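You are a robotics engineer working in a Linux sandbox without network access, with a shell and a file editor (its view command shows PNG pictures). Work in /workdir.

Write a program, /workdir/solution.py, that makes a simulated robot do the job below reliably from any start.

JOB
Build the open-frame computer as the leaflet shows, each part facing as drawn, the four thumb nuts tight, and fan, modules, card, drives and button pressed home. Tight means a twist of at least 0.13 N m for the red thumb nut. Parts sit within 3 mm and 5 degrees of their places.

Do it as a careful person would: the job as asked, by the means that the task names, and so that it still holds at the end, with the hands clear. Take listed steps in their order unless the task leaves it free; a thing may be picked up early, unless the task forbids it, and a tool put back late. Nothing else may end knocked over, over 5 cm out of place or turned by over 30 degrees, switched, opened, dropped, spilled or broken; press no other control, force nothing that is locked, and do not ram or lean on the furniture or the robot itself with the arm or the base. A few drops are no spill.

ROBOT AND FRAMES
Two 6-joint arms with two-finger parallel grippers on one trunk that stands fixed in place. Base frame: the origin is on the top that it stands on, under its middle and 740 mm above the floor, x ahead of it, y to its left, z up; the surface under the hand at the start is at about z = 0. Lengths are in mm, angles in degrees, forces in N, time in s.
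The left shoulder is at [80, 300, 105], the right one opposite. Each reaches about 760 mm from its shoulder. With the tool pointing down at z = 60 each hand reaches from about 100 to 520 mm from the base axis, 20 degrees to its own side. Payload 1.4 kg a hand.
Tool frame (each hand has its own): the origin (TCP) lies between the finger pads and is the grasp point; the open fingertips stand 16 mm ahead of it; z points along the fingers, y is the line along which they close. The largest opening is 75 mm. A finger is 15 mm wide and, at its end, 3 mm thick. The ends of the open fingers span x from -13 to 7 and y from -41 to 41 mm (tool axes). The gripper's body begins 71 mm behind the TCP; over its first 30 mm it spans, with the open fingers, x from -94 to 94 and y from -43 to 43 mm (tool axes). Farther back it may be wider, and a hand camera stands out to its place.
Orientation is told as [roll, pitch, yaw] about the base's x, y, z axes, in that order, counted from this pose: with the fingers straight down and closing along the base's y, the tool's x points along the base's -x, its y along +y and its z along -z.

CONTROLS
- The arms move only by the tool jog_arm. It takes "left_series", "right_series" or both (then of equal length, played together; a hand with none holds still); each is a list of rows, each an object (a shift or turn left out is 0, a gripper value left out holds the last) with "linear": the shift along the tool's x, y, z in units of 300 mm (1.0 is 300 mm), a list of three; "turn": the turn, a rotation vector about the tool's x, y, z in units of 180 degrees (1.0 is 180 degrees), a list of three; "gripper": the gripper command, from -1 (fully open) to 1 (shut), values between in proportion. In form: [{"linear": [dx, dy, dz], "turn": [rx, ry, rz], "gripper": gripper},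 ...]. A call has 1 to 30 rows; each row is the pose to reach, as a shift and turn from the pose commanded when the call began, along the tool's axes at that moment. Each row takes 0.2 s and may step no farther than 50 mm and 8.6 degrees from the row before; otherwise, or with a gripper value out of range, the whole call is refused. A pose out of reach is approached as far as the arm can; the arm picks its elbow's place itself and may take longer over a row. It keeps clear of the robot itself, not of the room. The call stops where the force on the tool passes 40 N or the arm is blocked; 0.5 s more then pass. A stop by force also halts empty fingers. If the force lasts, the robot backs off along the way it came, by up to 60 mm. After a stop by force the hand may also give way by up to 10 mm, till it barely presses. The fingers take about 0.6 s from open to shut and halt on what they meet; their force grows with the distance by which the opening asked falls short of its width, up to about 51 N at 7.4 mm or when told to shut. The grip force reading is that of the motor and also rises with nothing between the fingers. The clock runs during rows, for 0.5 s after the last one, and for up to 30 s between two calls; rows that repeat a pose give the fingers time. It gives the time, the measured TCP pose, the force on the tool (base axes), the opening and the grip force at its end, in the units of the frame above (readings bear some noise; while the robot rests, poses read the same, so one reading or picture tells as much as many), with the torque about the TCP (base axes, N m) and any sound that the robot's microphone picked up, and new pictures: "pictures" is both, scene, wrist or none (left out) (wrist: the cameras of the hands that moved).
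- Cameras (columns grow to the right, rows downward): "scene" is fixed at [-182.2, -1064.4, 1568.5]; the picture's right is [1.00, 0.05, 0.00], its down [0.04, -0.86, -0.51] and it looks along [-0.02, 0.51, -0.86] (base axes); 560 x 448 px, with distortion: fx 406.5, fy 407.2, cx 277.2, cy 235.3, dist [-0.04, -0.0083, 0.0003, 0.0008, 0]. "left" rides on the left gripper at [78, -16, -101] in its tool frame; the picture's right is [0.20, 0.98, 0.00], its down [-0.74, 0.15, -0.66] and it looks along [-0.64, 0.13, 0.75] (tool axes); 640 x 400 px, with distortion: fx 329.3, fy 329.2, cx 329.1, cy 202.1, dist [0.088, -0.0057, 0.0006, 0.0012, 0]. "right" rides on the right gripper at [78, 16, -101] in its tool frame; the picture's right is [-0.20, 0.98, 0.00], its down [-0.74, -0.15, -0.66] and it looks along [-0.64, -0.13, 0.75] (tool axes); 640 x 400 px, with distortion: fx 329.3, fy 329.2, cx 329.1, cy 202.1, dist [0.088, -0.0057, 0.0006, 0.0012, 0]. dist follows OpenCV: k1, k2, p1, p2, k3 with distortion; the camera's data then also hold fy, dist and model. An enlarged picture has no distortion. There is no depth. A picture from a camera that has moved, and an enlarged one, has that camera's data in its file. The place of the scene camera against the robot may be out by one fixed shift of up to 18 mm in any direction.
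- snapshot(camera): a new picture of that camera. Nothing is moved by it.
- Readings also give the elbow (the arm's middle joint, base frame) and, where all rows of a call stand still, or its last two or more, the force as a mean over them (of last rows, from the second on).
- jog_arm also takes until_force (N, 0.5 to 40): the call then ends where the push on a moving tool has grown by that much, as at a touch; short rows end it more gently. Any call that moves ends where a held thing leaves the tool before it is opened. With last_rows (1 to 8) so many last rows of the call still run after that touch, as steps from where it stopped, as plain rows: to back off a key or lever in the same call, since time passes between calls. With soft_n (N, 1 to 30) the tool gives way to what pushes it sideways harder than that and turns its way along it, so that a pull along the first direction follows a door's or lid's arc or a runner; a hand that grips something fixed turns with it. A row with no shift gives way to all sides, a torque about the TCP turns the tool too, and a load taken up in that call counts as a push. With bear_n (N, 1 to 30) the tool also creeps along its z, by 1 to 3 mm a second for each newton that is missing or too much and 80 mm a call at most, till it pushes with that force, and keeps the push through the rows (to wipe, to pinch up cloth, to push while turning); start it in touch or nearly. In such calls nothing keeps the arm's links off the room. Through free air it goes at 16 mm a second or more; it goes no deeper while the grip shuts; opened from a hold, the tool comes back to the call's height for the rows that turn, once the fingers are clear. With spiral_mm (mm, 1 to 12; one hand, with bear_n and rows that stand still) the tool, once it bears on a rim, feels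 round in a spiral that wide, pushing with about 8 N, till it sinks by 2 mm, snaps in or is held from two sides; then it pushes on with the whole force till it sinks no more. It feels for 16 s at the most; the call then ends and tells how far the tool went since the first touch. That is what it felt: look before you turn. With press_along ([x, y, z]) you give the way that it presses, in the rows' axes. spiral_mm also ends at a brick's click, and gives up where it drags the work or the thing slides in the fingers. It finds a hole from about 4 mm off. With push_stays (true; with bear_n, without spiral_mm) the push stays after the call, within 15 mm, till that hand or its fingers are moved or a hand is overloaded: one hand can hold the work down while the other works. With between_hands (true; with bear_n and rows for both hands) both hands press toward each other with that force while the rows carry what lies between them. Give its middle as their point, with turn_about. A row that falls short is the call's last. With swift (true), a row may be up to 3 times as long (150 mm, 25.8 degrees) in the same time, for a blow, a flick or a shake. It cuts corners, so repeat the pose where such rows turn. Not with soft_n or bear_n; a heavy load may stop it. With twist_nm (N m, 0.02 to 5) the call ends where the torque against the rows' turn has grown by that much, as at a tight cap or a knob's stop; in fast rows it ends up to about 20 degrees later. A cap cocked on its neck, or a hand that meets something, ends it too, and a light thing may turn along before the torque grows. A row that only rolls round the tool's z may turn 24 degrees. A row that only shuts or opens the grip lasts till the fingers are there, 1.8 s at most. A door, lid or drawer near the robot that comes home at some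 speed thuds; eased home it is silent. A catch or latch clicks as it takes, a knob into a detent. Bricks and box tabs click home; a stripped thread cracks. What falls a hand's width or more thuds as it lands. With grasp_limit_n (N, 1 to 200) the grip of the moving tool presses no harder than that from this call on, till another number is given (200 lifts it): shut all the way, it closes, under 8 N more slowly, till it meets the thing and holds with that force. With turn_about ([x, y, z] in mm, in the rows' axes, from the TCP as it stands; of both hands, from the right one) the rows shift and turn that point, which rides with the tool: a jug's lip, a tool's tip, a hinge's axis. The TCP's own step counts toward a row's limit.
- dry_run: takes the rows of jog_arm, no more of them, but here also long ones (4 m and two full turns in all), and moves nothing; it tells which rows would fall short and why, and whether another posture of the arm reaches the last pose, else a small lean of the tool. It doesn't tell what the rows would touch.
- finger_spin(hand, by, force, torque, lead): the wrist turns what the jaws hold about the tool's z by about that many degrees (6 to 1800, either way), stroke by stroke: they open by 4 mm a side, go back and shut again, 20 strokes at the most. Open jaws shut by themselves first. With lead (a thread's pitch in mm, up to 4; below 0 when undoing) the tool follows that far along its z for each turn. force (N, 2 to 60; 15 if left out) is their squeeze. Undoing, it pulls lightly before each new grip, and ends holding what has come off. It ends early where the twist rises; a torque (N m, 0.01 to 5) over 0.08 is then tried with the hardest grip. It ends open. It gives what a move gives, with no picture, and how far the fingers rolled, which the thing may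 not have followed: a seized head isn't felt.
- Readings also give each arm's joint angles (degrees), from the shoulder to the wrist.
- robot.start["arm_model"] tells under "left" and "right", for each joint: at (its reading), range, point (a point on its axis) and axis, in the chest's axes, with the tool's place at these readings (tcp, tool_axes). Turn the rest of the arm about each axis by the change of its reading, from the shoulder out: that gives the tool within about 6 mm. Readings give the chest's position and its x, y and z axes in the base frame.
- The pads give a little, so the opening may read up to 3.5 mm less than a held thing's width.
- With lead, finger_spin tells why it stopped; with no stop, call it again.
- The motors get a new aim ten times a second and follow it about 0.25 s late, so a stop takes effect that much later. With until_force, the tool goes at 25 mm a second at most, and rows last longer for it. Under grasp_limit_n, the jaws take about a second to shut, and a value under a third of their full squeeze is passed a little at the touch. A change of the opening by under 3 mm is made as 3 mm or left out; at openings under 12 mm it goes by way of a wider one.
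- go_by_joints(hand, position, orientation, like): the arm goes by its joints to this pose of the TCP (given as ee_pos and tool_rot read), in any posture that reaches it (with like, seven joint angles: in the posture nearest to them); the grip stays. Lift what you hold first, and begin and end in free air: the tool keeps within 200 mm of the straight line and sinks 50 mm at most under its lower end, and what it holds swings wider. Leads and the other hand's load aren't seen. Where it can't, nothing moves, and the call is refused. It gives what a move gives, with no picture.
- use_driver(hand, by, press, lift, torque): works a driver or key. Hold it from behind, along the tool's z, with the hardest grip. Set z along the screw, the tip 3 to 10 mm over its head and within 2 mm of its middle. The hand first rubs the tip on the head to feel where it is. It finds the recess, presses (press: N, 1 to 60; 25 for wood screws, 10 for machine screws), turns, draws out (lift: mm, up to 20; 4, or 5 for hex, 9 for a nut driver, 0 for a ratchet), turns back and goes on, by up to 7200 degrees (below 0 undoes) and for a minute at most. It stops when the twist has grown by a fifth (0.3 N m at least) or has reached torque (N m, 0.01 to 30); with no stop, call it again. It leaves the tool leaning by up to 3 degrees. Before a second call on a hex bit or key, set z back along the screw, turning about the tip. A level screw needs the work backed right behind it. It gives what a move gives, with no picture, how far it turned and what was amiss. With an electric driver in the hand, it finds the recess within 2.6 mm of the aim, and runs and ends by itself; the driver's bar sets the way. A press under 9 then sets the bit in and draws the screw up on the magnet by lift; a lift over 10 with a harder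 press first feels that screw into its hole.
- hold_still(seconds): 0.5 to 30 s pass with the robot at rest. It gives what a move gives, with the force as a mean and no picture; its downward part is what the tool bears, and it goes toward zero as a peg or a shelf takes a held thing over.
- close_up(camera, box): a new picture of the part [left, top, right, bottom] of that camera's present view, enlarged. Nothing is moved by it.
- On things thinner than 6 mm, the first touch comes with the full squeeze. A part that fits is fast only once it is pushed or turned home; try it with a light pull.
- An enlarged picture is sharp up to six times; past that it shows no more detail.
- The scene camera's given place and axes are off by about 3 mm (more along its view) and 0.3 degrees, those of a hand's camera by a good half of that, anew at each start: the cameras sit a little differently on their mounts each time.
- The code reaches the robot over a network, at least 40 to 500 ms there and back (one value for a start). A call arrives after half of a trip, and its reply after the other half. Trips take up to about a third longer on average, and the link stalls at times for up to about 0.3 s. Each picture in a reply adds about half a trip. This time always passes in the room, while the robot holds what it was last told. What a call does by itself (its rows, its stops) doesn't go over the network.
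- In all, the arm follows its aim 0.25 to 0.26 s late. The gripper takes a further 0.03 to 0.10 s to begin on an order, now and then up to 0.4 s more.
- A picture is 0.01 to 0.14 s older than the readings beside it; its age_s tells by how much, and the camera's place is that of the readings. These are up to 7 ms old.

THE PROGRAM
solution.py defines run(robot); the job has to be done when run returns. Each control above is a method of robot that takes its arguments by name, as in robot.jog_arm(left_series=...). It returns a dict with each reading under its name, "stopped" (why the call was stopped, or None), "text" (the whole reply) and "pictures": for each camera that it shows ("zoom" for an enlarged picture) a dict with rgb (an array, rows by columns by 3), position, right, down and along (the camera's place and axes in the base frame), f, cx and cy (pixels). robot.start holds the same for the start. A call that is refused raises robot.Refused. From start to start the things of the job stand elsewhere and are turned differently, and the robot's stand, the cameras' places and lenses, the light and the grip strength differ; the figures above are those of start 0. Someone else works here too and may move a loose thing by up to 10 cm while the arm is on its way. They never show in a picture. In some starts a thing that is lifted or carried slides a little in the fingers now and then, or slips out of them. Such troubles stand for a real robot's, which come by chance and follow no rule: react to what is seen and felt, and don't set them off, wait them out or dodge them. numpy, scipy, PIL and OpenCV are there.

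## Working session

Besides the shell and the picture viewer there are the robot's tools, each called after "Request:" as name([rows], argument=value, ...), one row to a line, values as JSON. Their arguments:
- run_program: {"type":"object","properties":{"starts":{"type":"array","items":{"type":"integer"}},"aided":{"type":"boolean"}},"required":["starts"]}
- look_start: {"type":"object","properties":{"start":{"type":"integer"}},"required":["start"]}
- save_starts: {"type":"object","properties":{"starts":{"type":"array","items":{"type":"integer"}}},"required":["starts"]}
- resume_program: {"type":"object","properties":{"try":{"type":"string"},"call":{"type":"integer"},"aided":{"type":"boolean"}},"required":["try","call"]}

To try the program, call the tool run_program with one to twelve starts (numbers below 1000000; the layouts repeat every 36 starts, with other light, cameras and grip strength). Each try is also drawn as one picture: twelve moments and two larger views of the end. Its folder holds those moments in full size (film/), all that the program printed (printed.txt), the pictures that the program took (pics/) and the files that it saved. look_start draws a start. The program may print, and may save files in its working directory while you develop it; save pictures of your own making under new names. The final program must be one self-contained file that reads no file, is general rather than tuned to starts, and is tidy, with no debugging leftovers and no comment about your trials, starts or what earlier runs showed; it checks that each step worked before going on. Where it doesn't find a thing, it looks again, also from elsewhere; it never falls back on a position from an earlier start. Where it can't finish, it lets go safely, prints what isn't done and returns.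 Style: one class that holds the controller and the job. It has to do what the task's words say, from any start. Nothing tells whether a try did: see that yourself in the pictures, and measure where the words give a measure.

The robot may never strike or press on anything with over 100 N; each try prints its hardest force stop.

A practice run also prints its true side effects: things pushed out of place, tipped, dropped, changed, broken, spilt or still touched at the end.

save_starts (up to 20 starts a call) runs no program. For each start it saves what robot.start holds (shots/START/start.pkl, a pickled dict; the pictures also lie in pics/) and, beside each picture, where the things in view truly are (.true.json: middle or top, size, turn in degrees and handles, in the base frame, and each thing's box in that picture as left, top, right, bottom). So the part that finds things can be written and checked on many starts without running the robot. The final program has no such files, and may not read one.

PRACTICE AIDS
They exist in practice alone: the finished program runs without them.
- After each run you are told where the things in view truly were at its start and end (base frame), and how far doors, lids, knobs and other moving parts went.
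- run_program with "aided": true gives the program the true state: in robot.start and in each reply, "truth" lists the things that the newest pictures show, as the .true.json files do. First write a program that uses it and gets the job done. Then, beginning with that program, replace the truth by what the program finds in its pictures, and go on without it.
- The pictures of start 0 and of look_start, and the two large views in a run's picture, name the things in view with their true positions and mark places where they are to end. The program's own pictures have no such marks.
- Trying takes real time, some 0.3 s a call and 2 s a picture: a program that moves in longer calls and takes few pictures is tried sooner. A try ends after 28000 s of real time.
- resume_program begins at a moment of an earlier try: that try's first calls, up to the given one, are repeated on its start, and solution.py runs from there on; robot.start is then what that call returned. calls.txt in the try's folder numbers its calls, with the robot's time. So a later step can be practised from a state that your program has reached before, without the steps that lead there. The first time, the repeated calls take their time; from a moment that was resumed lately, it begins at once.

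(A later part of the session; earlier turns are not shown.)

```bash
cd /workdir; cat src/e_ctrl.py
```

```text
OFFSET, GIVE, SAG, BASE, TOOL, DRIFT = (slice(k, k + 6) for k in range(0, 36, 6))
DRIFT_COV = spread(.45, .13)
RESTING = spread([25, 25, .3], [.15, .15, 10])


class Builder:
    """The controller and the job."""

    def __init__(self, robot):
        self.robot, self.reply = robot, robot.start
        self.rng = np.random.default_rng(0)
        self.cov = np.zeros((0, 0))
        self.things = []
        self.arms = [self.make_arm('left', 1), self.make_arm('right', -1)]

    # ------------------------------------------------------------ readings and estimates

    def make_arm(self, name, side):
        arm = Record(name=name, side=side, home=at(60, 300 * side, 105), errors=np.zeros(36), stickiness=np.ones((2, 6)),
                     held=None, grip=None, shut=False, parked=False, synced=False, width=OPEN)
        arm.errors[GIVE] = [-.38, -.07, -.06, -.13, -.15, -.16]
        cov = np.diag(np.r_[1.5, 2, 2.5, 3, 2.5, 4, .06, .03, .03, .05, .04, .04, .01, .3, .5, .8, .5, 1, np.zeros(18)] ** 2)
        cov[BASE, BASE], cov[TOOL, TOOL], cov[DRIFT, DRIFT] = spread([8, 6, 4], [.6, 1, .4]), spread(.8, .3), DRIFT_COV
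        arm.states = self.add_states(cov)
        reading = self.reading(arm)
        arm.read = arm.cmd = posture(arm.home, reading)
        arm.lens = self.reply['pictures'][name]
        arm.mount = arm.told_mount = inv(reading) @ camera_pose(arm.lens)
        return arm

    def add_states(self, cov):
        n = len(self.cov)
        self.cov = np.pad(self.cov, (0, len(cov)))
        self.cov[n:, n:] = cov
        return slice(n, n + len(cov))

    def add_thing(self, kind, T, cov):
        thing = Record(kind=kind, shape=SHAPES[kind], T=T, holder=None, placed=False, states=self.add_states(cov))
        self.things.append(thing)
        return thing

    def restart(self, thing, T, cov, holder=None):
        """Gives a thing a new pose, in the room or in a hand, and forgets what was known of it."""
        self.cov[thing.states] = self.cov[:, thing.states] = 0
        self.cov[thing.states, thing.states] = cov
        thing.T, thing.holder = T, holder

    def all_of(self, kind):
        return [thing for thing in self.things if thing.kind == kind]

    def reading(self, arm):
        return at(*self.reply[arm.name + '_ee_pos'], *self.reply[arm.name + '_tool_rot'][::-1]) @ DOWN

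    def call(self, control, **arguments):
        self.reply = getattr(self.robot, control)(**arguments)
        for arm in self.arms:
            arm.width = self.reply[arm.name + '_gripper_width']
            self.note_reading(arm, self.reading(arm))
        return self.reply

    def note_reading(self, arm, reading):
        """The part of an arm's error that no parameter explains is forgotten as the arm moves on."""
        read = posture(arm.home, reading)
        keep = np.exp(-np.abs(read - arm.read).sum() / 40)
        k = slice(arm.states.stop - 6, arm.states.stop)
        self.cov[k] *= keep
        self.cov[:, k] *= keep
        self.cov[k, k] += (1 - keep ** 2) * DRIFT_COV
        arm.errors[DRIFT] *= keep
        arm.read = read

    def lever(self, arm, q):
        """How hard the hand's weight pulls on each joint."""
        frames = chain(arm.home, q)
        return jacobian(frames, pose(p=apply(frames[6], (-35, 0, -110))))[2] / DEG / 300

    def joints(self, arm):
        x = arm.errors
        return arm.read + x[OFFSET] + x[GIVE] * (arm.cmd - arm.read) + x[SAG] * self.lever(arm, arm.read)

    def frames(self, arm, q):
        frames = chain(nudge(arm.home, arm.errors[BASE]), q)
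        frames[..., 6, :, :] = frames[..., 6, :, :] @ nudge(EYE, arm.errors[TOOL] + arm.errors[DRIFT])
        return frames

    def tool(self, arm):
        return self.frames(arm, self.joints(arm))[6]

    def solve(self, arm, tool):
        return posture(nudge(arm.home, arm.errors[BASE]), tool @ inv(nudge(EYE, arm.errors[TOOL] + arm.errors[DRIFT])))

    def where(self, thing):
        return thing.T if thing.holder is None else self.tool(thing.holder) @ thing.T

    def sensitivity(self, arm, T):
        """How a frame that rides on the arm's tool depends on all the states."""
        H = np.zeros((6, len(self.cov)))
        if arm is not None:
            frames = self.frames(arm, self.joints(arm))
            J, tool = jacobian(frames, T), adjoint(inv(T) @ frames[6])
            H[:, arm.states] = np.c_[J, J * (arm.cmd - arm.read), J * self.lever(arm, arm.read),
                                     adjoint(inv(T) @ arm.home), tool, tool]
        return H

    def correct(self, H, info, pull):
        """The Kalman update for a measurement given by its information matrix and vector."""
        gain = self.cov @ H.T @ inv(np.eye(len(H)) + info @ H @ self.cov @ H.T)
        change = gain @ pull
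        self.cov -= gain @ info @ H @ self.cov
        self.cov = (self.cov + self.cov.T) / 2
        for arm in self.arms:
            arm.errors += change[arm.states]
        for thing in self.things:
            thing.T = nudge(thing.T, change[thing.states])

    # ------------------------------------------------------------ looking

    def take(self, arm, point=None, size=60.):
        """A picture from the arm's camera; with a point, an enlarged one that is so many mm wide there."""
        if point is None:
            picture = self.robot.snapshot(camera=arm.name)['pictures'][arm.name]
        else:
            wide, X = arm.lens, apply(inv(self.tool(arm) @ arm.mount), point)
            whole = np.array(wide['rgb'].shape[1::-1])
            half = whole / 2 * np.clip(wide['f'] * size / max(X[2], 1) / whole[0], 1 / 6, 1)
            slope = X[:2] / max(X[2], 1)
            middle = np.clip(wide['f'] * slope * (1 + wide['dist'][0] * slope @ slope) + [wide['cx'], wide['cy']],
                             half, whole - half)
            picture = self.robot.close_up(camera=arm.name, box=np.r_[middle - half, middle + half].tolist())['pictures']['zoom']
        self.note_reading(arm, camera_pose(picture) @ inv(arm.told_mount))
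        view = make_view(picture)
        view.arm, view.gripper = arm, gripper_shape(arm.width)
        view.up = (self.tool(arm) @ arm.mount)[2, :3]
        return view

    def scene(self, view, without=None):
        """All that is known, in the frame of the view's camera."""
        seen = inv(self.tool(view.arm) @ view.arm.mount)
        return ([(view.gripper, inv(view.arm.mount))]
                + [(thing.shape, seen @ self.where(thing)) for thing in self.things if thing is not without])

    def jump(self, thing):
        """The covariance of a sudden shift that the thing may have made."""
        if thing.holder is None:
            return spread([3, 3, 2], [3, 3, 5]) * min(1, 60 / thing.shape.radius)
        A = adjoint(inv(thing.T) @ at(z=PAD))
        return A @ spread([3, .3, 3], [1, 6, 1.5]) @ A.T

    def measure(self, view, thing, wary=False):
        """Fits a thing to a view, and learns from it if the fit is good. If wary, it allows for a sudden shift.
        Returns the fit, or None if too little shows."""
        arm, W = view.arm, self.where(thing)
        H = self.sensitivity(thing.holder, W) - self.sensitivity(arm, W)
        H[:, thing.states] += np.eye(6)
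        cov = H @ self.cov @ H.T + spread(.2, .1)
        prior, others = inv(self.tool(arm) @ arm.mount) @ W, self.scene(view, thing)
        found = fit(view, thing.shape, prior, cov, others, self.rng)
        if found is None or found.count < 20:
            return None
        if wary and found.score < .65:
            jump = self.jump(thing)
            shifted = fit(view, thing.shape, prior, cov + jump, others, self.rng)
            if shifted is not None and shifted.good and shifted.score > found.score + .08:
                self.cov[thing.states, thing.states] += jump
                found, cov = shifted, cov + jump
        if found.good:
            eye = apply(inv(found.M), (0, 0, 0))
            ray = np.r_[eye * norm(eye) * .3 / view.f / thing.shape.radius, 0, 0, 0]
            floor = spread(.12, 10 / thing.shape.radius) + np.outer(ray, ray)
            soften = inv(np.eye(6) + found.info @ floor)
            self.correct(H, soften @ found.info, soften @ (found.info + inv(cov)) @ found.step)
        return found

    def look(self, arm, things, point=None, size=60., subject=None):
        """Measures things in a new picture. Returns whether the subject, which may have shifted, was made out."""
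        view, seen = self.take(arm, point, size), False
        for thing in things:
            found = self.measure(view, thing, thing is subject)
            seen |= thing is subject and found is not None and found.good
        return seen

    def calibrate_mount(self, arm):
        """Finds where the camera sits from the outline of the open fingers."""
        view = self.take(arm, apply(self.tool(arm), (0, 0, -4)), 115)
        found = fit(view, gripper_shape(arm.width, 1.), inv(arm.mount), spread(2, .1), [], self.rng)
        if found is not None and found.score > .4:
            arm.mount = inv(found.M)
        return found is not None and found.score > .4

    # ------------------------------------------------------------ room to move

    def slack(self, arm, q):
        """Degrees left to the nearest joint limit."""
        both = np.stack([q, q - arm.errors[OFFSET]])
        return np.nan_to_num(np.minimum(both - LOW, HIGH - both).min((0, -1)), nan=-99)

    def balls(self, arm, q, width, load=None):
        """Balls that fill the arm, its hand and a load (shape, pose in the hand), for each posture."""
        frames = self.frames(arm, np.reshape(q, (-1, 6)))
        hand = hand_balls(width, arm.side)
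        if load is not None:
            hand = np.r_[hand, np.insert(apply(load[1], load[0].hull), 3, 0, 1)]
        links = np.stack([(frames[:, link] @ np.r_[p, 1.])[:, :3] for link, p, _ in ARM_BALLS], 1)
        centres = np.concatenate([links, hand[:, :3] @ frames[:, 6, :3, :3].transpose(0, 2, 1) + frames[:, 6, None, :3, 3]], 1)
        return centres, np.r_[[r for _, _, r in ARM_BALLS], hand[:, 3]]

    def obstacles(self, arm, moved=(), other=None):
        """Boxes round all that the arm must not touch. moved: pairs of a thing and another pose for it, or None."""
        poses, halves = [[at(z=-50), at(-20, 0, 400)]], [[(2000, 2000, 50), (55, 55, 400)]]
        for each in self.arms:
            poses.append([each.home @ at(z=-55)])
            halves.append([(50, 50, 70)])
        for thing in self.things:
            T = next((T for one, T in moved if one is thing), None if thing.holder is arm else self.where(thing))
            if T is not None:
                poses.append(T @ thing.shape.box_poses)
                halves.append(thing.shape.box_halves)
        partner = self.partner(arm)
        centres, radii = self.balls(partner, *(other or (self.joints(partner), partner.width)))
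        return Record(poses=np.concatenate(poses), halves=np.concatenate(halves), centres=centres[0], radii=radii)

    def partner(self, arm):
        return self.arms[arm is self.arms[0]]

    def clearance(self, arm, q, width, room, load=None, wary=False):
        """The narrowest gap between the arm and the obstacles, up to 30 mm, for each posture. If wary, the thick
        parts of the arm count as thicker still."""
        gaps = []
        centres, radii = self.balls(arm, q, width, load)
        radii = radii + wary * np.clip(.5 * radii - .7, 0, 8)
        R, n = room.poses[:, :3, :3], len(ARM_BALLS)
        origins = np.einsum('bi,bij->bj', room.poses[:, :3, 3], R)
        for points in centres:
            gap = min(30, (cdist(points[n:], points[:3]) - radii[n:, None] - radii[:3]).min(),
                      (cdist(points, room.centres) - radii[:, None] - room.radii).min())
            for group in (slice(1, n), slice(n, None)):
                X, r = points[group], radii[group]
                middle = X.mean(0)
                near = norm(np.maximum(np.abs(middle @ R - origins) - room.halves, 0)) < (norm(X - middle) + r).max() + gap
                if near.any():
                    outside = np.abs(X @ R[near] - origins[near, None]) - room.halves[near, None]
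                    gap = min(gap, (norm(np.maximum(outside, 0)) + np.minimum(outside.max(-1), 0) - r).min())
            gaps.append(gap)
        return np.array(gaps)

    def load(self, arm):
        return None if arm.held is None else (arm.held.shape, arm.held.T)

    def route(self, arm, goal, width):
        """Postures that lead to the goal with room to spare, or None."""
        start, room, load = self.joints(arm), self.obstacles(arm), self.load(arm)
        ends = self.frames(arm, np.array([start, goal]))[:, 6, :3, 3]
        tight = self.clearance(arm, [start, goal], width, room, load)

        def free(a, b, margin):
            q = np.linspace(a, b, int(np.abs((b - a) * [8, 8, 6, 4.5, 3.5, 2]).sum() / 14) + 2)
            away = cdist(self.frames(arm, q)[:, 6, :3, 3], ends)
            need = np.minimum((np.minimum(tight * .7, tight - 1.5) + .25 * away).min(1), margin)
            order = self.rng.permutation(len(q))
            return all((self.clearance(arm, q[k], width, room, load) >= need[k]).all()
                       for k in np.array_split(order, len(q) // 6 + 1))

        def raised(q):
            T = self.frames(arm, q)[6]
            lifted = self.solve(arm, at(z=self.rng.uniform(20, 110)) @ T)
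            if self.rng.random() < .5 or self.slack(arm, lifted) < 2:
                lifted = q + self.rng.uniform([-8, -35, -20, -30, -8, -15], [8, 0, 25, 10, 8, 15]) * self.rng.uniform(.2, 1.3)
            return np.clip(lifted, LOW + 8, HIGH - 8)

        for margin in (22, 14, 8):
            if free(start, goal, margin):
                return [goal]
            trees = [[[start]], [[goal]]]
            for attempt in range(70):
                grow, far = trees[attempt % 2], trees[1 - attempt % 2]
                branch = grow[self.rng.integers(len(grow)) if attempt > 12 else 0]
                q = raised(branch[-1] + (far[0][0] - branch[-1]) * self.rng.choice([0, 0, .5 * self.rng.random()]))
                if free(branch[-1], q, margin):
                    grow.append(branch + [q])
                    for twig in sorted(far, key=lambda twig: norm(twig[-1] - q))[:3]:
                        if free(q, twig[-1], margin):
                            path = grow[-1] + twig[::-1]
                            return (path[::-1] if attempt % 2 else path)[1:]
        return None

    # ------------------------------------------------------------ moving

    def drive(self, arm, commands, **options):
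        """Sends joint commands as rows. Returns whether all of them ran."""
        arm.parked, dense, last = False, [], arm.cmd
        for q in commands:
            step = between(*chain(arm.home, [last, q])[:, 6])
            dense += list(np.linspace(last, q, int(max(norm(step[:3]) / 45, norm(step[3:]) / DEG / 7.5)) + 2)[1:])
            last = q
        for k in range(0, len(dense), 30):
            origin = chain(arm.home, arm.cmd)[6]
            steps = [between(origin, T) for T in chain(arm.home, dense[k:k + 30])[:, 6]]
            rows = [dict(linear=(s[:3] / 300).tolist(), turn=(s[3:] / np.pi).tolist()) for s in steps]
            arm.cmd = dense[k:k + 30][-1]
            if self.call('jog_arm', **{arm.name + '_series': rows}, **options)['stopped']:
                arm.cmd, arm.synced = arm.read, False
                return False
        return True

    def sync(self, arm):
        """Makes the commanded pose known again; only in free air."""
        T = chain(arm.home, arm.cmd)[6]
        angles = Rotation.from_matrix((T @ DOWN)[:3, :3]).as_euler('xyz', degrees=True)
        self.call('go_by_joints', hand=arm.name, position=T[:3, 3].tolist(), orientation=angles.tolist())
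        arm.synced = True

    def set_fingers(self, arm, width, **options):
        value = float(np.clip(1 - 2 * width / OPEN, -1, 1))
        self.call('jog_arm', **{arm.name + '_series': [dict(gripper=value)]}, **options)

    def friction(self, arm, q):
        """How far the command leads each joint when it moves down (first row) and up."""
        return (FRICTION + FRICTION_BY_LOAD * np.abs(self.lever(arm, q))) * arm.stickiness

    def burden(self, arm, q):
        """How far the command leads each joint to bear what is held."""
        if arm.held is None:
            return 0
        frames = self.frames(arm, q)
        centre = apply(frames[6] @ arm.held.T, arm.held.shape.middle)
        return jacobian(frames, pose(p=centre))[2] * PARTS[arm.held.kind].weight / DEG / STIFFNESS

    def command(self, arm, q, direction, extra=0.):
        """The command that drags each joint up (1) or down (-1) to this posture, or lets it rest there (0)."""
        x, friction = arm.errors, self.friction(arm, q)
        lead = friction.mean(0) + direction * (np.ptp(friction, axis=0) / 2 + extra) + self.burden(arm, q)
        return np.clip(q - x[OFFSET] - x[SAG] * self.lever(arm, q) + (1 - x[GIVE]) * lead, LOW, HIGH)

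    def follow(self, arm, postures, speed=28., rest=2):
        """Goes through postures at up to so many mm a row, slowly at both ends."""
        knots = np.array([self.joints(arm)] + list(postures))
        fine = np.concatenate([np.linspace(a, b, 12, endpoint=False) for a, b in zip(knots, knots[1:])] + [knots[-1:]])
        tools = chain(arm.home, fine)[:, 6]
        strides = np.maximum(norm(np.diff(tools[:, :3, 3], axis=0)), 3.5 * norm(np.diff(tools[:, :3, :3], axis=0).reshape(-1, 9)) / DEG)
        along, marks = np.r_[0, np.cumsum(strides + 1e-6)], [0.]
        while marks[-1] < along[-1]:
            marks.append(marks[-1] + min(speed, 6 + .7 * marks[-1], 2.5 + .4 * (along[-1] - marks[-1])))
        path = np.stack([np.interp(marks[1:], along, column) for column in fine.T], 1)
        q, direction, commands = knots[0], np.zeros(6), []
        for goal in path:
            going = np.abs(goal - q) > .08
            q, direction = np.where(going, goal, q), np.where(going, np.sign(goal - q), direction)
            commands.append(self.command(arm, q, direction))
        return self.drive(arm, commands + commands[-1:] * rest + [self.command(arm, q, 0)] * (rest > 0))

    def slide(self, arm, goal, speed=8., rest=2):
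        """Takes the tool straight to a pose."""
        T = self.tool(arm)
        step = between(T, goal)
        q = self.solve(arm, np.array([nudge(T, step * u) for u in np.linspace(0, 1, int(norm(step[:3]) / 8) + 2)[1:]]))
        q = q[np.cumprod(self.slack(arm, q) > -3) > 0]
        return len(q) > 0 and self.follow(arm, q, speed, rest)

    def travel(self, arm, goal, width=None):
        """Takes the arm to a posture by a free way."""
        if not arm.synced:
            self.sync(arm)
        path = self.route(arm, goal, max(arm.width, width or 0))
        return path is not None and self.follow(arm, path)

    def settle(self, arm, T, goal, allowed, dip=False, tries=6):
        """Small moves of the surest joints till the frame T on the tool is at the goal, to within what is allowed
        along and about its axes (mm, degrees); with dip, till a dip would take it there. Returns the moves made."""
        allowed, extra = np.array(allowed) * [1, 1, 1, DEG, DEG, DEG], np.zeros(6)
        subsets = np.array(list(itertools.product((0, 1), repeat=6)))
        for attempt in range(tries):
            q = self.joints(arm)
            frames = self.frames(arm, q)
            error, J = between(frames[6] @ T, goal) / allowed, jacobian(frames, frames[6] @ T) / allowed[:, None]
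            if dip:
                error, J = error - J[:, 1] * error[2] / J[2, 1], J - np.outer(J[:, 1], J[2] / J[2, 1])
            J = J * subsets[:, None]
            moves = np.linalg.solve(J.transpose(0, 2, 1) @ J + .1 * np.eye(6), (error @ J)[..., None])
            costs = (((J @ moves)[..., 0] - error) ** 2).sum(1) + ((J * SCATTER) ** 2).sum((1, 2)) * .4
            if np.abs(error).max() < 1 or costs.argmin() == 0:
                return attempt
            move = moves[costs.argmin(), :, 0]
            direction = np.sign(move) * (np.abs(move) > .02)
            if not self.drive(arm, [self.command(arm, q + move, direction, extra)] * 3 + [self.command(arm, q + move, 0)]):
                break
            extra = np.clip(extra + .5 * direction * (q + move - self.joints(arm)), -.2, .6)
        return tries

    def dip(self, arm, T, depth):
        """Lowers the frame T on the tool by the shoulder alone, which keeps it from straying."""
        q, shoulder = self.joints(arm), np.eye(6)[1]
        frames = self.frames(arm, q)
        angle = -depth / jacobian(frames, frames[6] @ T)[2, 1]
        steps = np.r_[np.linspace(0, angle, int(abs(depth) / 2.5) + 2), angle]
        return self.drive(arm, [self.command(arm, q + step * shoulder, shoulder * np.sign(angle)) for step in steps])

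    def parking(self, arm):
        return np.array([45. * arm.side, -14, 0, 80, 0, 0])

    def park(self, arm):
        if not arm.parked:
            arm.parked = self.travel(arm, self.parking(arm))
```

```bash
cd /workdir; cat src/f_find.py src/g_hand.py dev/harness.py last.sh mk.sh see.py
```

```text
    # ------------------------------------------------------------ finding the parts

    def survey(self, arm, roll):
        """Sweeps the camera over the arm's half of the table."""
        swings = np.arange(-100, 101, 28.5) * arm.side * np.sign(roll)
        for swing in swings:
            T = arm.home @ at(yaw=swing) @ at(285 - 45 * (abs(swing) > 60), 0, 75, 0, -16) @ at(yaw=roll * arm.side) @ DOWN
            if self.travel(arm, self.solve(arm, T)):
                self.discover(self.take(arm))

    def begin(self):
        for arm in self.arms:
            self.sync(arm)
            self.calibrate_mount(arm)
            self.slide(arm, at(-50, 0, 45) @ self.tool(arm), 15)
            self.set_fingers(arm, 0)
            self.park(arm)
        for arm in self.arms:
            for roll in (-85, 85):
                self.survey(arm, roll)
            self.park(arm)


    # ------------------------------------------------------------ choosing grips

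    def reach_cost(self, arm, tools, lift):
        """How hard it is to reach tool poses, back off from them and lift from them."""
        stops = np.stack([tools, tools @ at(z=-BACK), at(z=lift) @ tools])
        slack = self.slack(arm, self.solve(arm, stops)).min(0)
        return np.where(slack > 2.5, 3 * np.exp(-np.maximum(slack, 0) / 7), np.inf)

    def crowding(self, arm, tool, lift, width, room):
        """What it costs to work this close to other things."""
        stops = np.array([tool, tool @ at(z=-BACK / 2), tool @ at(z=-BACK)])
        gap = self.clearance(arm, self.solve(arm, stops), width, room, wary=True).min()
        return 3 * np.exp(-gap / 2) if gap > 0 else np.inf

    def station(self, arm, thing, T, lift, turns=EYE[None], held=None):
        """The costs of each grip (rows) on a thing at T, turned in each way (columns), and their check for room."""
        part = PARTS[thing.kind]
        tools = T @ turns @ (part.grips if held is None else inv(held)[None])[:, None]
        widths = self.opening(thing, part.widths if held is None else [arm.grip])
        room = self.obstacles(arm, [(thing, T)], (self.parking(self.partner(arm)), 0))
        check = functools.cache(lambda k, turn: self.crowding(arm, at(z=2) @ tools[k, turn], lift, widths[k], room))
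        return self.reach_cost(arm, tools, lift), check

    def opening(self, thing, width):
        return np.minimum(np.array(width) + 2 * PARTS[thing.kind].play, OPEN)

    def carriage(self, arm, thing, source, goal):
        """The cost and the number of the best grip with which one arm takes a thing from one pose to another."""
        part = PARTS[thing.kind]
        taking, take_check = self.station(arm, thing, source, part.rise + 5)
        putting, put_check = self.station(arm, thing, goal, part.mouth + 18, part.turns)
        extra = functools.cache(lambda k: take_check(k, 0) + cheapest(putting[k] - putting[k].min(), lambda t: put_check(k, t))[1]
                                if take_check(k, 0) < np.inf else np.inf)
        (k,), cost = cheapest(part.costs + taking[:, 0] + putting.min(1), extra)
        return cost, k

    def best_carriage(self, thing, source, goal):
        return min(((*self.carriage(arm, thing, source, goal), arm) for arm in self.arms), key=lambda way: way[0])

    # ------------------------------------------------------------ taking and putting

    def pick(self, arm, thing, k):
        part = PARTS[thing.kind]
        grip, width, size = part.grips[k], self.opening(thing, part.widths[k]), 2 * thing.shape.radius + 30

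        def tool(back):
            W = self.where(thing)
            return W @ grip @ at(z=-back)

        def middle():
            return apply(self.where(thing), thing.shape.middle)

        self.park(self.partner(arm))
        self.need(self.travel(arm, self.solve(arm, tool(BACK)), width), 'no way to it')
        self.set_fingers(arm, width)
        self.look(arm, self.by_size())
        self.need(self.look(arm, [thing], middle(), size + 15, thing), 'not where it was seen')
        self.slide(arm, tool(20))
        self.settle(arm, EYE, tool(20), [2, 2, 4, 2, 2, 2])
        self.slide(arm, tool(0), 5)
        self.look(arm, [thing], middle(), size, thing)
        self.settle(arm, EYE, tool(0), [1, 1, 1.5, 1.5, 3, 2])
        self.set_fingers(arm, 0)
        self.need(abs(arm.width - part.widths[k] + 1.5) < 3.5, 'the fingers missed it')
        arm.held, arm.grip = thing, part.widths[k]
        pads = at(z=PAD)
        slip = between(pads, inv(self.tool(arm)) @ tool(0) @ pads) * [1, 0, 1, 0, 1, 0]
        T = nudge(pads, slip) @ inv(grip @ pads)
        A = adjoint(inv(T) @ pads)
        self.restart(thing, T, A @ spread([1, .4, 1], [1, 2.5, 1]) @ A.T, arm)
        self.slide(arm, at(z=part.rise + 5) @ self.tool(arm), 6)
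        self.need(self.look(arm, [thing], middle(), size, thing), 'it is not in the hand')

    def need(self, condition, trouble):
        if not condition:
            raise RuntimeError(trouble)

    def by_size(self):
        return sorted((thing for thing in self.things if thing.kind != 'leaflet'), key=lambda thing: -thing.shape.radius)

    def press(self, arm, point, forces):
        """Adds downward pushes at a point of the room, one after the other, to the present command."""
        J = jacobian(self.frames(arm, self.joints(arm)), pose(p=point))
        return self.drive(arm, [np.clip(arm.cmd - force * J[2] / DEG / STIFFNESS, LOW, HIGH) for force in forces])

    def release(self, arm):
        """Opens the fingers and backs off."""
        thing = arm.held
        W = self.where(thing)
        self.set_fingers(arm, self.opening(thing, arm.grip))
        arm.held = None
        self.restart(thing, W, spread(1, 1.5))
        self.slide(arm, self.tool(arm) @ at(z=-BACK), 8)

    def insert(self, arm, host, seat):
        thing = arm.held
        part = PARTS[thing.kind]
        costs, check = self.station(arm, thing, self.where(host) @ seat, part.mouth + 18, part.turns, thing.T)
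        (_, turn), cost = cheapest(costs, check)
        self.need(cost < np.inf, 'its place is out of reach with this grip')
        seat, size = seat @ part.turns[turn], 2 * thing.shape.radius + 30
        allowed = [.45, .45, 1, 1.8, 1.8, 1e3 if part.round else .5 / thing.shape.radius / DEG]

        def goal(height):
            return self.where(host) @ seat @ at(z=height)

        def offset():
            return between(goal(0), self.where(thing))

        def check(wider=0):
            return self.look(arm, [host, thing], goal(offset()[2] / 2 + part.mouth / 2)[:3, 3], size + wider, thing)

        self.need(self.travel(arm, self.solve(arm, goal(part.mouth + 18) @ inv(thing.T))), 'no way to its place')
        self.look(arm, self.by_size(), subject=thing)
        self.need(check(30), 'it is not in the hand')
        for attempt in range(6):
            self.slide(arm, goal(part.mouth + 6) @ inv(thing.T), 5)
            self.note('hover', arm, goal(part.mouth))
            for _ in range(3):
                check()
                if not self.settle(arm, thing.T, goal(part.mouth - 1), allowed, True):
                    break
            self.note('settled', arm, goal(part.mouth))
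            self.dip(arm, thing.T, offset()[2] - part.mouth + 8)
            self.note('dipped', arm, goal(part.mouth))
            check()
            self.note('seen', arm, goal(part.mouth))
            if offset()[2] < max(part.mouth - 3.5, 1):
                break
        for stage in range(8):
            height = offset()[2]
            if height < 1:
                break
            self.slide(arm, goal(max(height - 12, -3)) @ inv(thing.T), 4, 0)
            self.note('down', arm, goal(0))
            if offset()[2] > height - 2:
                break
        start = arm.cmd
        self.press(arm, goal(0)[:3, 3], np.r_[np.linspace(0, part.push, 6), part.push, part.push])
        self.note('pressed', arm, goal(0))
        self.drive(arm, [start] * 3)
        check()
        self.note('seen', arm, goal(0))
        if thing.kind == 'nut':
            return
        self.release(arm)
        check(20)
        self.note('released', arm, goal(0), thing)
        thing.placed = True

    def note(self, *a):
        pass
import sys,time,pickle,os
sys.path.insert(0,'/workdir/dev')
import core
from core import *
np.set_printoptions(precision=2,suppress=True,linewidth=220)
NAMES={'open frame':('frame',PLATE_Z-23),'green motherboard':('board',21.6-36),'white spacer':('spacer',-8),'red thumb nut':('nut',-10),'start button':('button',-12),'cpu chip':('chip',-2),
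 'heat sink':('sink',-18),'heat sink fan':('fan',-8),'ram module':('module',-17),'graphics card':('card',-38),'solid-state drive':('drive',-50),'chip stand':('chip_stand',-7),
 'module stand':('module_stand',-5),'card stand':('card_stand',-8),'drive stand':('drive_stand',-11),'computer leaflet':('leaflet',-133)}
def tpose(t):
    k,dz=NAMES[t['name']];c=t['centre'];return k,at(c[0],c[1],c[2]+dz,t['yaw'])
def ypr(T): return np.r_[T[:3,3],Rotation.from_matrix(T[:3,:3]).as_euler('ZYX',degrees=True)]
def dd(s): return np.r_[s[:3],s[3:]/DEG]
def overlay(view,items,others,s=1.):
    o=(255*(view.rgb[...,::-1]/255.)**.75).astype(np.uint8);o=cv2.resize(o,None,fx=s,fy=s,interpolation=cv2.INTER_CUBIC) if s!=1 else o.copy()
    for m,M in items:
        e=visible_edges(view,m,M,[x for x in others if not np.allclose(x[1],M,atol=4) or x[0] is not m],900)
        if not len(e.u): continue
        off,q=edge_candidates(view,e,3,.8,3);good=(q*(np.abs(off)<1.3)).max(1)>.3
        for u,g in zip(e.u,good): cv2.circle(o,tuple(np.round(((u+.5)*s-.5)*8).astype(int)),6,(0,255,255) if g else (255,0,255),-1,cv2.LINE_AA,3)
    return o
class Spy:
    def __init__(s,r): sys.stdout=open('log.txt','w',1);s.r=r;s.start=r.start;s.Refused=r.Refused;s.truth=r.start.get('truth');s.n=0;s.t={};s.time=0
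    def __getattr__(s,name):
        f=getattr(s.r,name)
        def g(**k):
            t=time.time();o=f(**k);s.n+=1;s.t[name]=s.t.get(name,0)+time.time()-t;s.time=o.get('time',s.time)
            if o.get('pictures'): s.truth=o.get('truth')
            if o.get('stopped'): print('  STOP',s.n,name,o['stopped'])
            for l in o.get('text','').split('\n'):
                if l and not l.startswith(('time','left_','right_','chest','stopped')) and 'joints allow a turn' not in l and not o.get('pictures'): print('  #',s.n,l[:400])
            return o
        return g
class Dev(Builder):
    cheat=False;verbose=0
    def __init__(s,robot):
        s.views=[];s.calls=[];s.t0=time.time();s.tm={};super().__init__(Spy(robot))
    def say(s,*a): print(f'[{s.robot.n} {s.robot.time:.0f}s {time.time()-s.t0:.0f}r]',*a,flush=True)
    def call(s,control,**k):
        o=super().call(control,**k)
        s.calls.append(dict(n=s.robot.n,control=control,stopped=o.get('stopped'),opts={a:b for a,b in k.items() if 'series' not in a},arms=[dict(cmd=a.cmd,read=a.read,synced=a.synced,F=o[a.name+'_force'],M=o[a.name+'_ft_torque'],w=a.width,held=a.held and a.held.kind,moved=a.name+'_series' in k) for a in s.arms]))
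        return o
    def note(s,what,arm,goal,thing=None):
        t=thing or arm.held;s.say(' ',what,t.kind,dd(between(goal,s.where(t))),'F',s.reply[arm.name+'_force'],'w',arm.width,f'v{len(s.views)-1}')
    def settle(s,arm,T,goal,allowed,*a,**k):
        n=s.robot.n;e0=dd(between(goal,s.tool(arm)@T));r=super().settle(arm,T,goal,allowed,*a,**k)
        if s.verbose and s.robot.n>n: s.say('   settle',r,s.robot.n-n,e0,'->',dd(between(goal,s.tool(arm)@T)))
        return r
    def checkpoint(s,name):
        d={k:v for k,v in s.__dict__.items() if k not in('robot','views','calls','t0','tm','reply')}
        d['reply']={k:v for k,v in s.reply.items() if k!='pictures'};d['n']=s.robot.n;d['time']=s.robot.time
        pickle.dump(d,open(f'ck_{s.robot.n}.pkl','wb'));s.say('CHECKPOINT',name)
    @classmethod
    def restore(c,robot,run,n):
        import glob
        s=c.__new__(c);d=pickle.load(open(glob.glob(f'/workdir/runs/{run}*')[0]+f'/ck_{n}.pkl','rb'));s.robot=Spy(robot);s.robot.n=d.pop('n');s.robot.time=d.pop('time')
        s.__dict__.update(d);s.views=[];s.calls=[];s.t0=time.time();s.tm={}
        for t in s.things: t.shape=SHAPES[t.kind]
        s.__dict__.pop('verbose',0)
        for a in s.arms: a.__dict__.setdefault('stickiness',np.ones((2,6)))
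        return s
    def take(s,arm,point=None,size=60.):
        v=super().take(arm,point,size);v.no=len(s.views);v.truth=s.robot.truth
        s.views.append(dict(jpg=cv2.imencode('.png',v.rgb)[1],f=v.f,centre=v.centre,valid=np.packbits(v.valid),arm=arm.name,width=arm.width,mount=arm.mount,read=arm.read,cmd=arm.cmd,up=v.up,call=s.robot.n,truth=v.truth,fits=[],
            camera=s.tool(arm)@arm.mount,things=[(t.kind,s.where(t)) for t in s.things]))
        return v
    def measure(s,view,thing,*a,**k):
        t=time.time();prior=inv(s.tool(view.arm)@view.arm.mount)@s.where(thing);f=super().measure(view,thing,*a,**k);s.tm['fit']=s.tm.get('fit',0)+time.time()-t
        r=s.views[view.no];r['camera']=s.tool(view.arm)@view.arm.mount;r['things']=[(t.kind,s.where(t)) for t in s.things]
        if f is not None:
            r['fits'].append((thing.kind,f.M,float(f.score),bool(f.good),prior))
            if s.verbose>1 or (s.verbose and not f.good): print(f'    v{view.no} {thing.kind} score {f.score:.2f} n {f.count:.0f} step',dd(f.step),'' if f.good else 'BAD')
        return f
    def route(s,*a,**k):
        t=time.time();p=super().route(*a,**k);s.tm['route']=s.tm.get('route',0)+time.time()-t
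        if p is None: s.say('NO ROUTE',a[0].name,s.joints(a[0]),a[1])
        return p
    def discover(s,view,*a,**k):
        if not s.cheat: return super().discover(view,*a,**k)
        for t in view.truth or []:
            if t['name'] not in NAMES: continue
            k,T=tpose(t)
            if not any(o.kind==k and norm(o.T[:2,3]-T[:2,3])<15 for o in s.things):
                s.add_thing(k,T,spread([1,1,3 if k=='frame' else .3],[3,.3,1] if k=='module' else [.15,2 if k=='card' else .15,1]) if k!='leaflet' else spread(10,3))
        for t in sorted(s.things,key=lambda t:-t.shape.radius):
            if t.kind!='leaflet': s.measure(view,t)
    def truth_of(s,kind): return [tpose(t)[1] for t in s.robot.truth or [] if t['name'] in NAMES and NAMES[t['name']][0]==kind]
    def dump(s):
        pickle.dump(dict(views=s.views,calls=s.calls,things=[(t.kind,s.where(t)) for t in s.things],errors=[a.errors for a in s.arms]),open('log.pkl','wb'))
        s.say('times',{k:round(v) for k,v in {**s.robot.t,**s.tm}.items()})
def load_view(r):
    rgb=cv2.imdecode(r['jpg'],1);v=Record(rgb=rgb,f=r['f'],centre=r['centre'],valid=np.unpackbits(r['valid'])[:rgb.size//3].reshape(rgb.shape[:2])>0,blurred={},up=r['up'])
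    v.gripper=gripper_shape(r['width']);v.scene=[(v.gripper,inv(r['mount']))]+[(SHAPES[k],inv(r['camera'])@T) for k,T in r['things']];return v
def put(b,kind,host,seat):
    t0=time.time();ways=[(*b.best_carriage(t,t.T,b.where(host)@seat),t) for t in b.all_of(kind) if not t.placed]
    c,k,arm,t=min(ways,key=lambda w:w[0]);b.say('PLAN',kind,[(round(float(w[0]),2),int(w[1]),w[2].name) for w in ways],round(time.time()-t0,1),ypr(PARTS[kind].grips[k]@DOWN))
    b.need(c<np.inf,'no plan');b.pick(arm,t,k);b.say('picked',ypr(inv(t.T@PARTS[t.kind].grips[k])),arm.width)
    b.insert(arm,host,seat);b.say('truth',[ypr(inv(b.where(host))@T) for T in b.truth_of(kind)]);return t
#!/bin/bash
cat $(ls -d /workdir/runs/${1}* | tail -1)/log.txt | cut -c1-${2:-190}
#!/bin/bash
cd /workdir/src; cat [a-z]_*.py > /workdir/dev/core.py
# see.py RUN cols scale ids...  (ids: n, a-b; 'c' prefix picks by call range; plain=1 env hides overlay)
import sys,glob;sys.path.insert(0,'/workdir/dev')
from harness import *
from mont import mont
D=pickle.load(open(glob.glob('/workdir/runs/'+sys.argv[1]+'*')[0]+'/log.pkl','rb'));ids=[];V=D['views']
for a in sys.argv[4:]:
    if a[0]=='c': lo,hi=map(int,a[1:].split('-'));ids+=[i for i,r in enumerate(V) if lo<=r['call']<=hi]
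    elif a[0]=='-': ids+=list(range(len(V)))[int(a):]
    else: ids+=list(range(int(a.split('-')[0]),int(a.split('-')[-1])+1))
ims=[];lab=[]
for i in ids:
    r=V[i];v=load_view(r);items=[(SHAPES[f[0]],f[1]) for f in r['fits']] if not os.environ.get('all') else v.scene[1:]
    ims.append(np.ascontiguousarray(overlay(v,[] if os.environ.get('plain') else items,v.scene)[::-1,::-1]));lab.append(f"{i} c{r['call']} {r['arm'][0]} "+' '.join(f"{f[0][:4]}{f[2]:.2f}{'' if f[3] else '!'}" for f in r['fits'][:5]))
cv2.imwrite('/tmp/m.png',mont(ims,int(sys.argv[2]),float(sys.argv[3]),lab))
```

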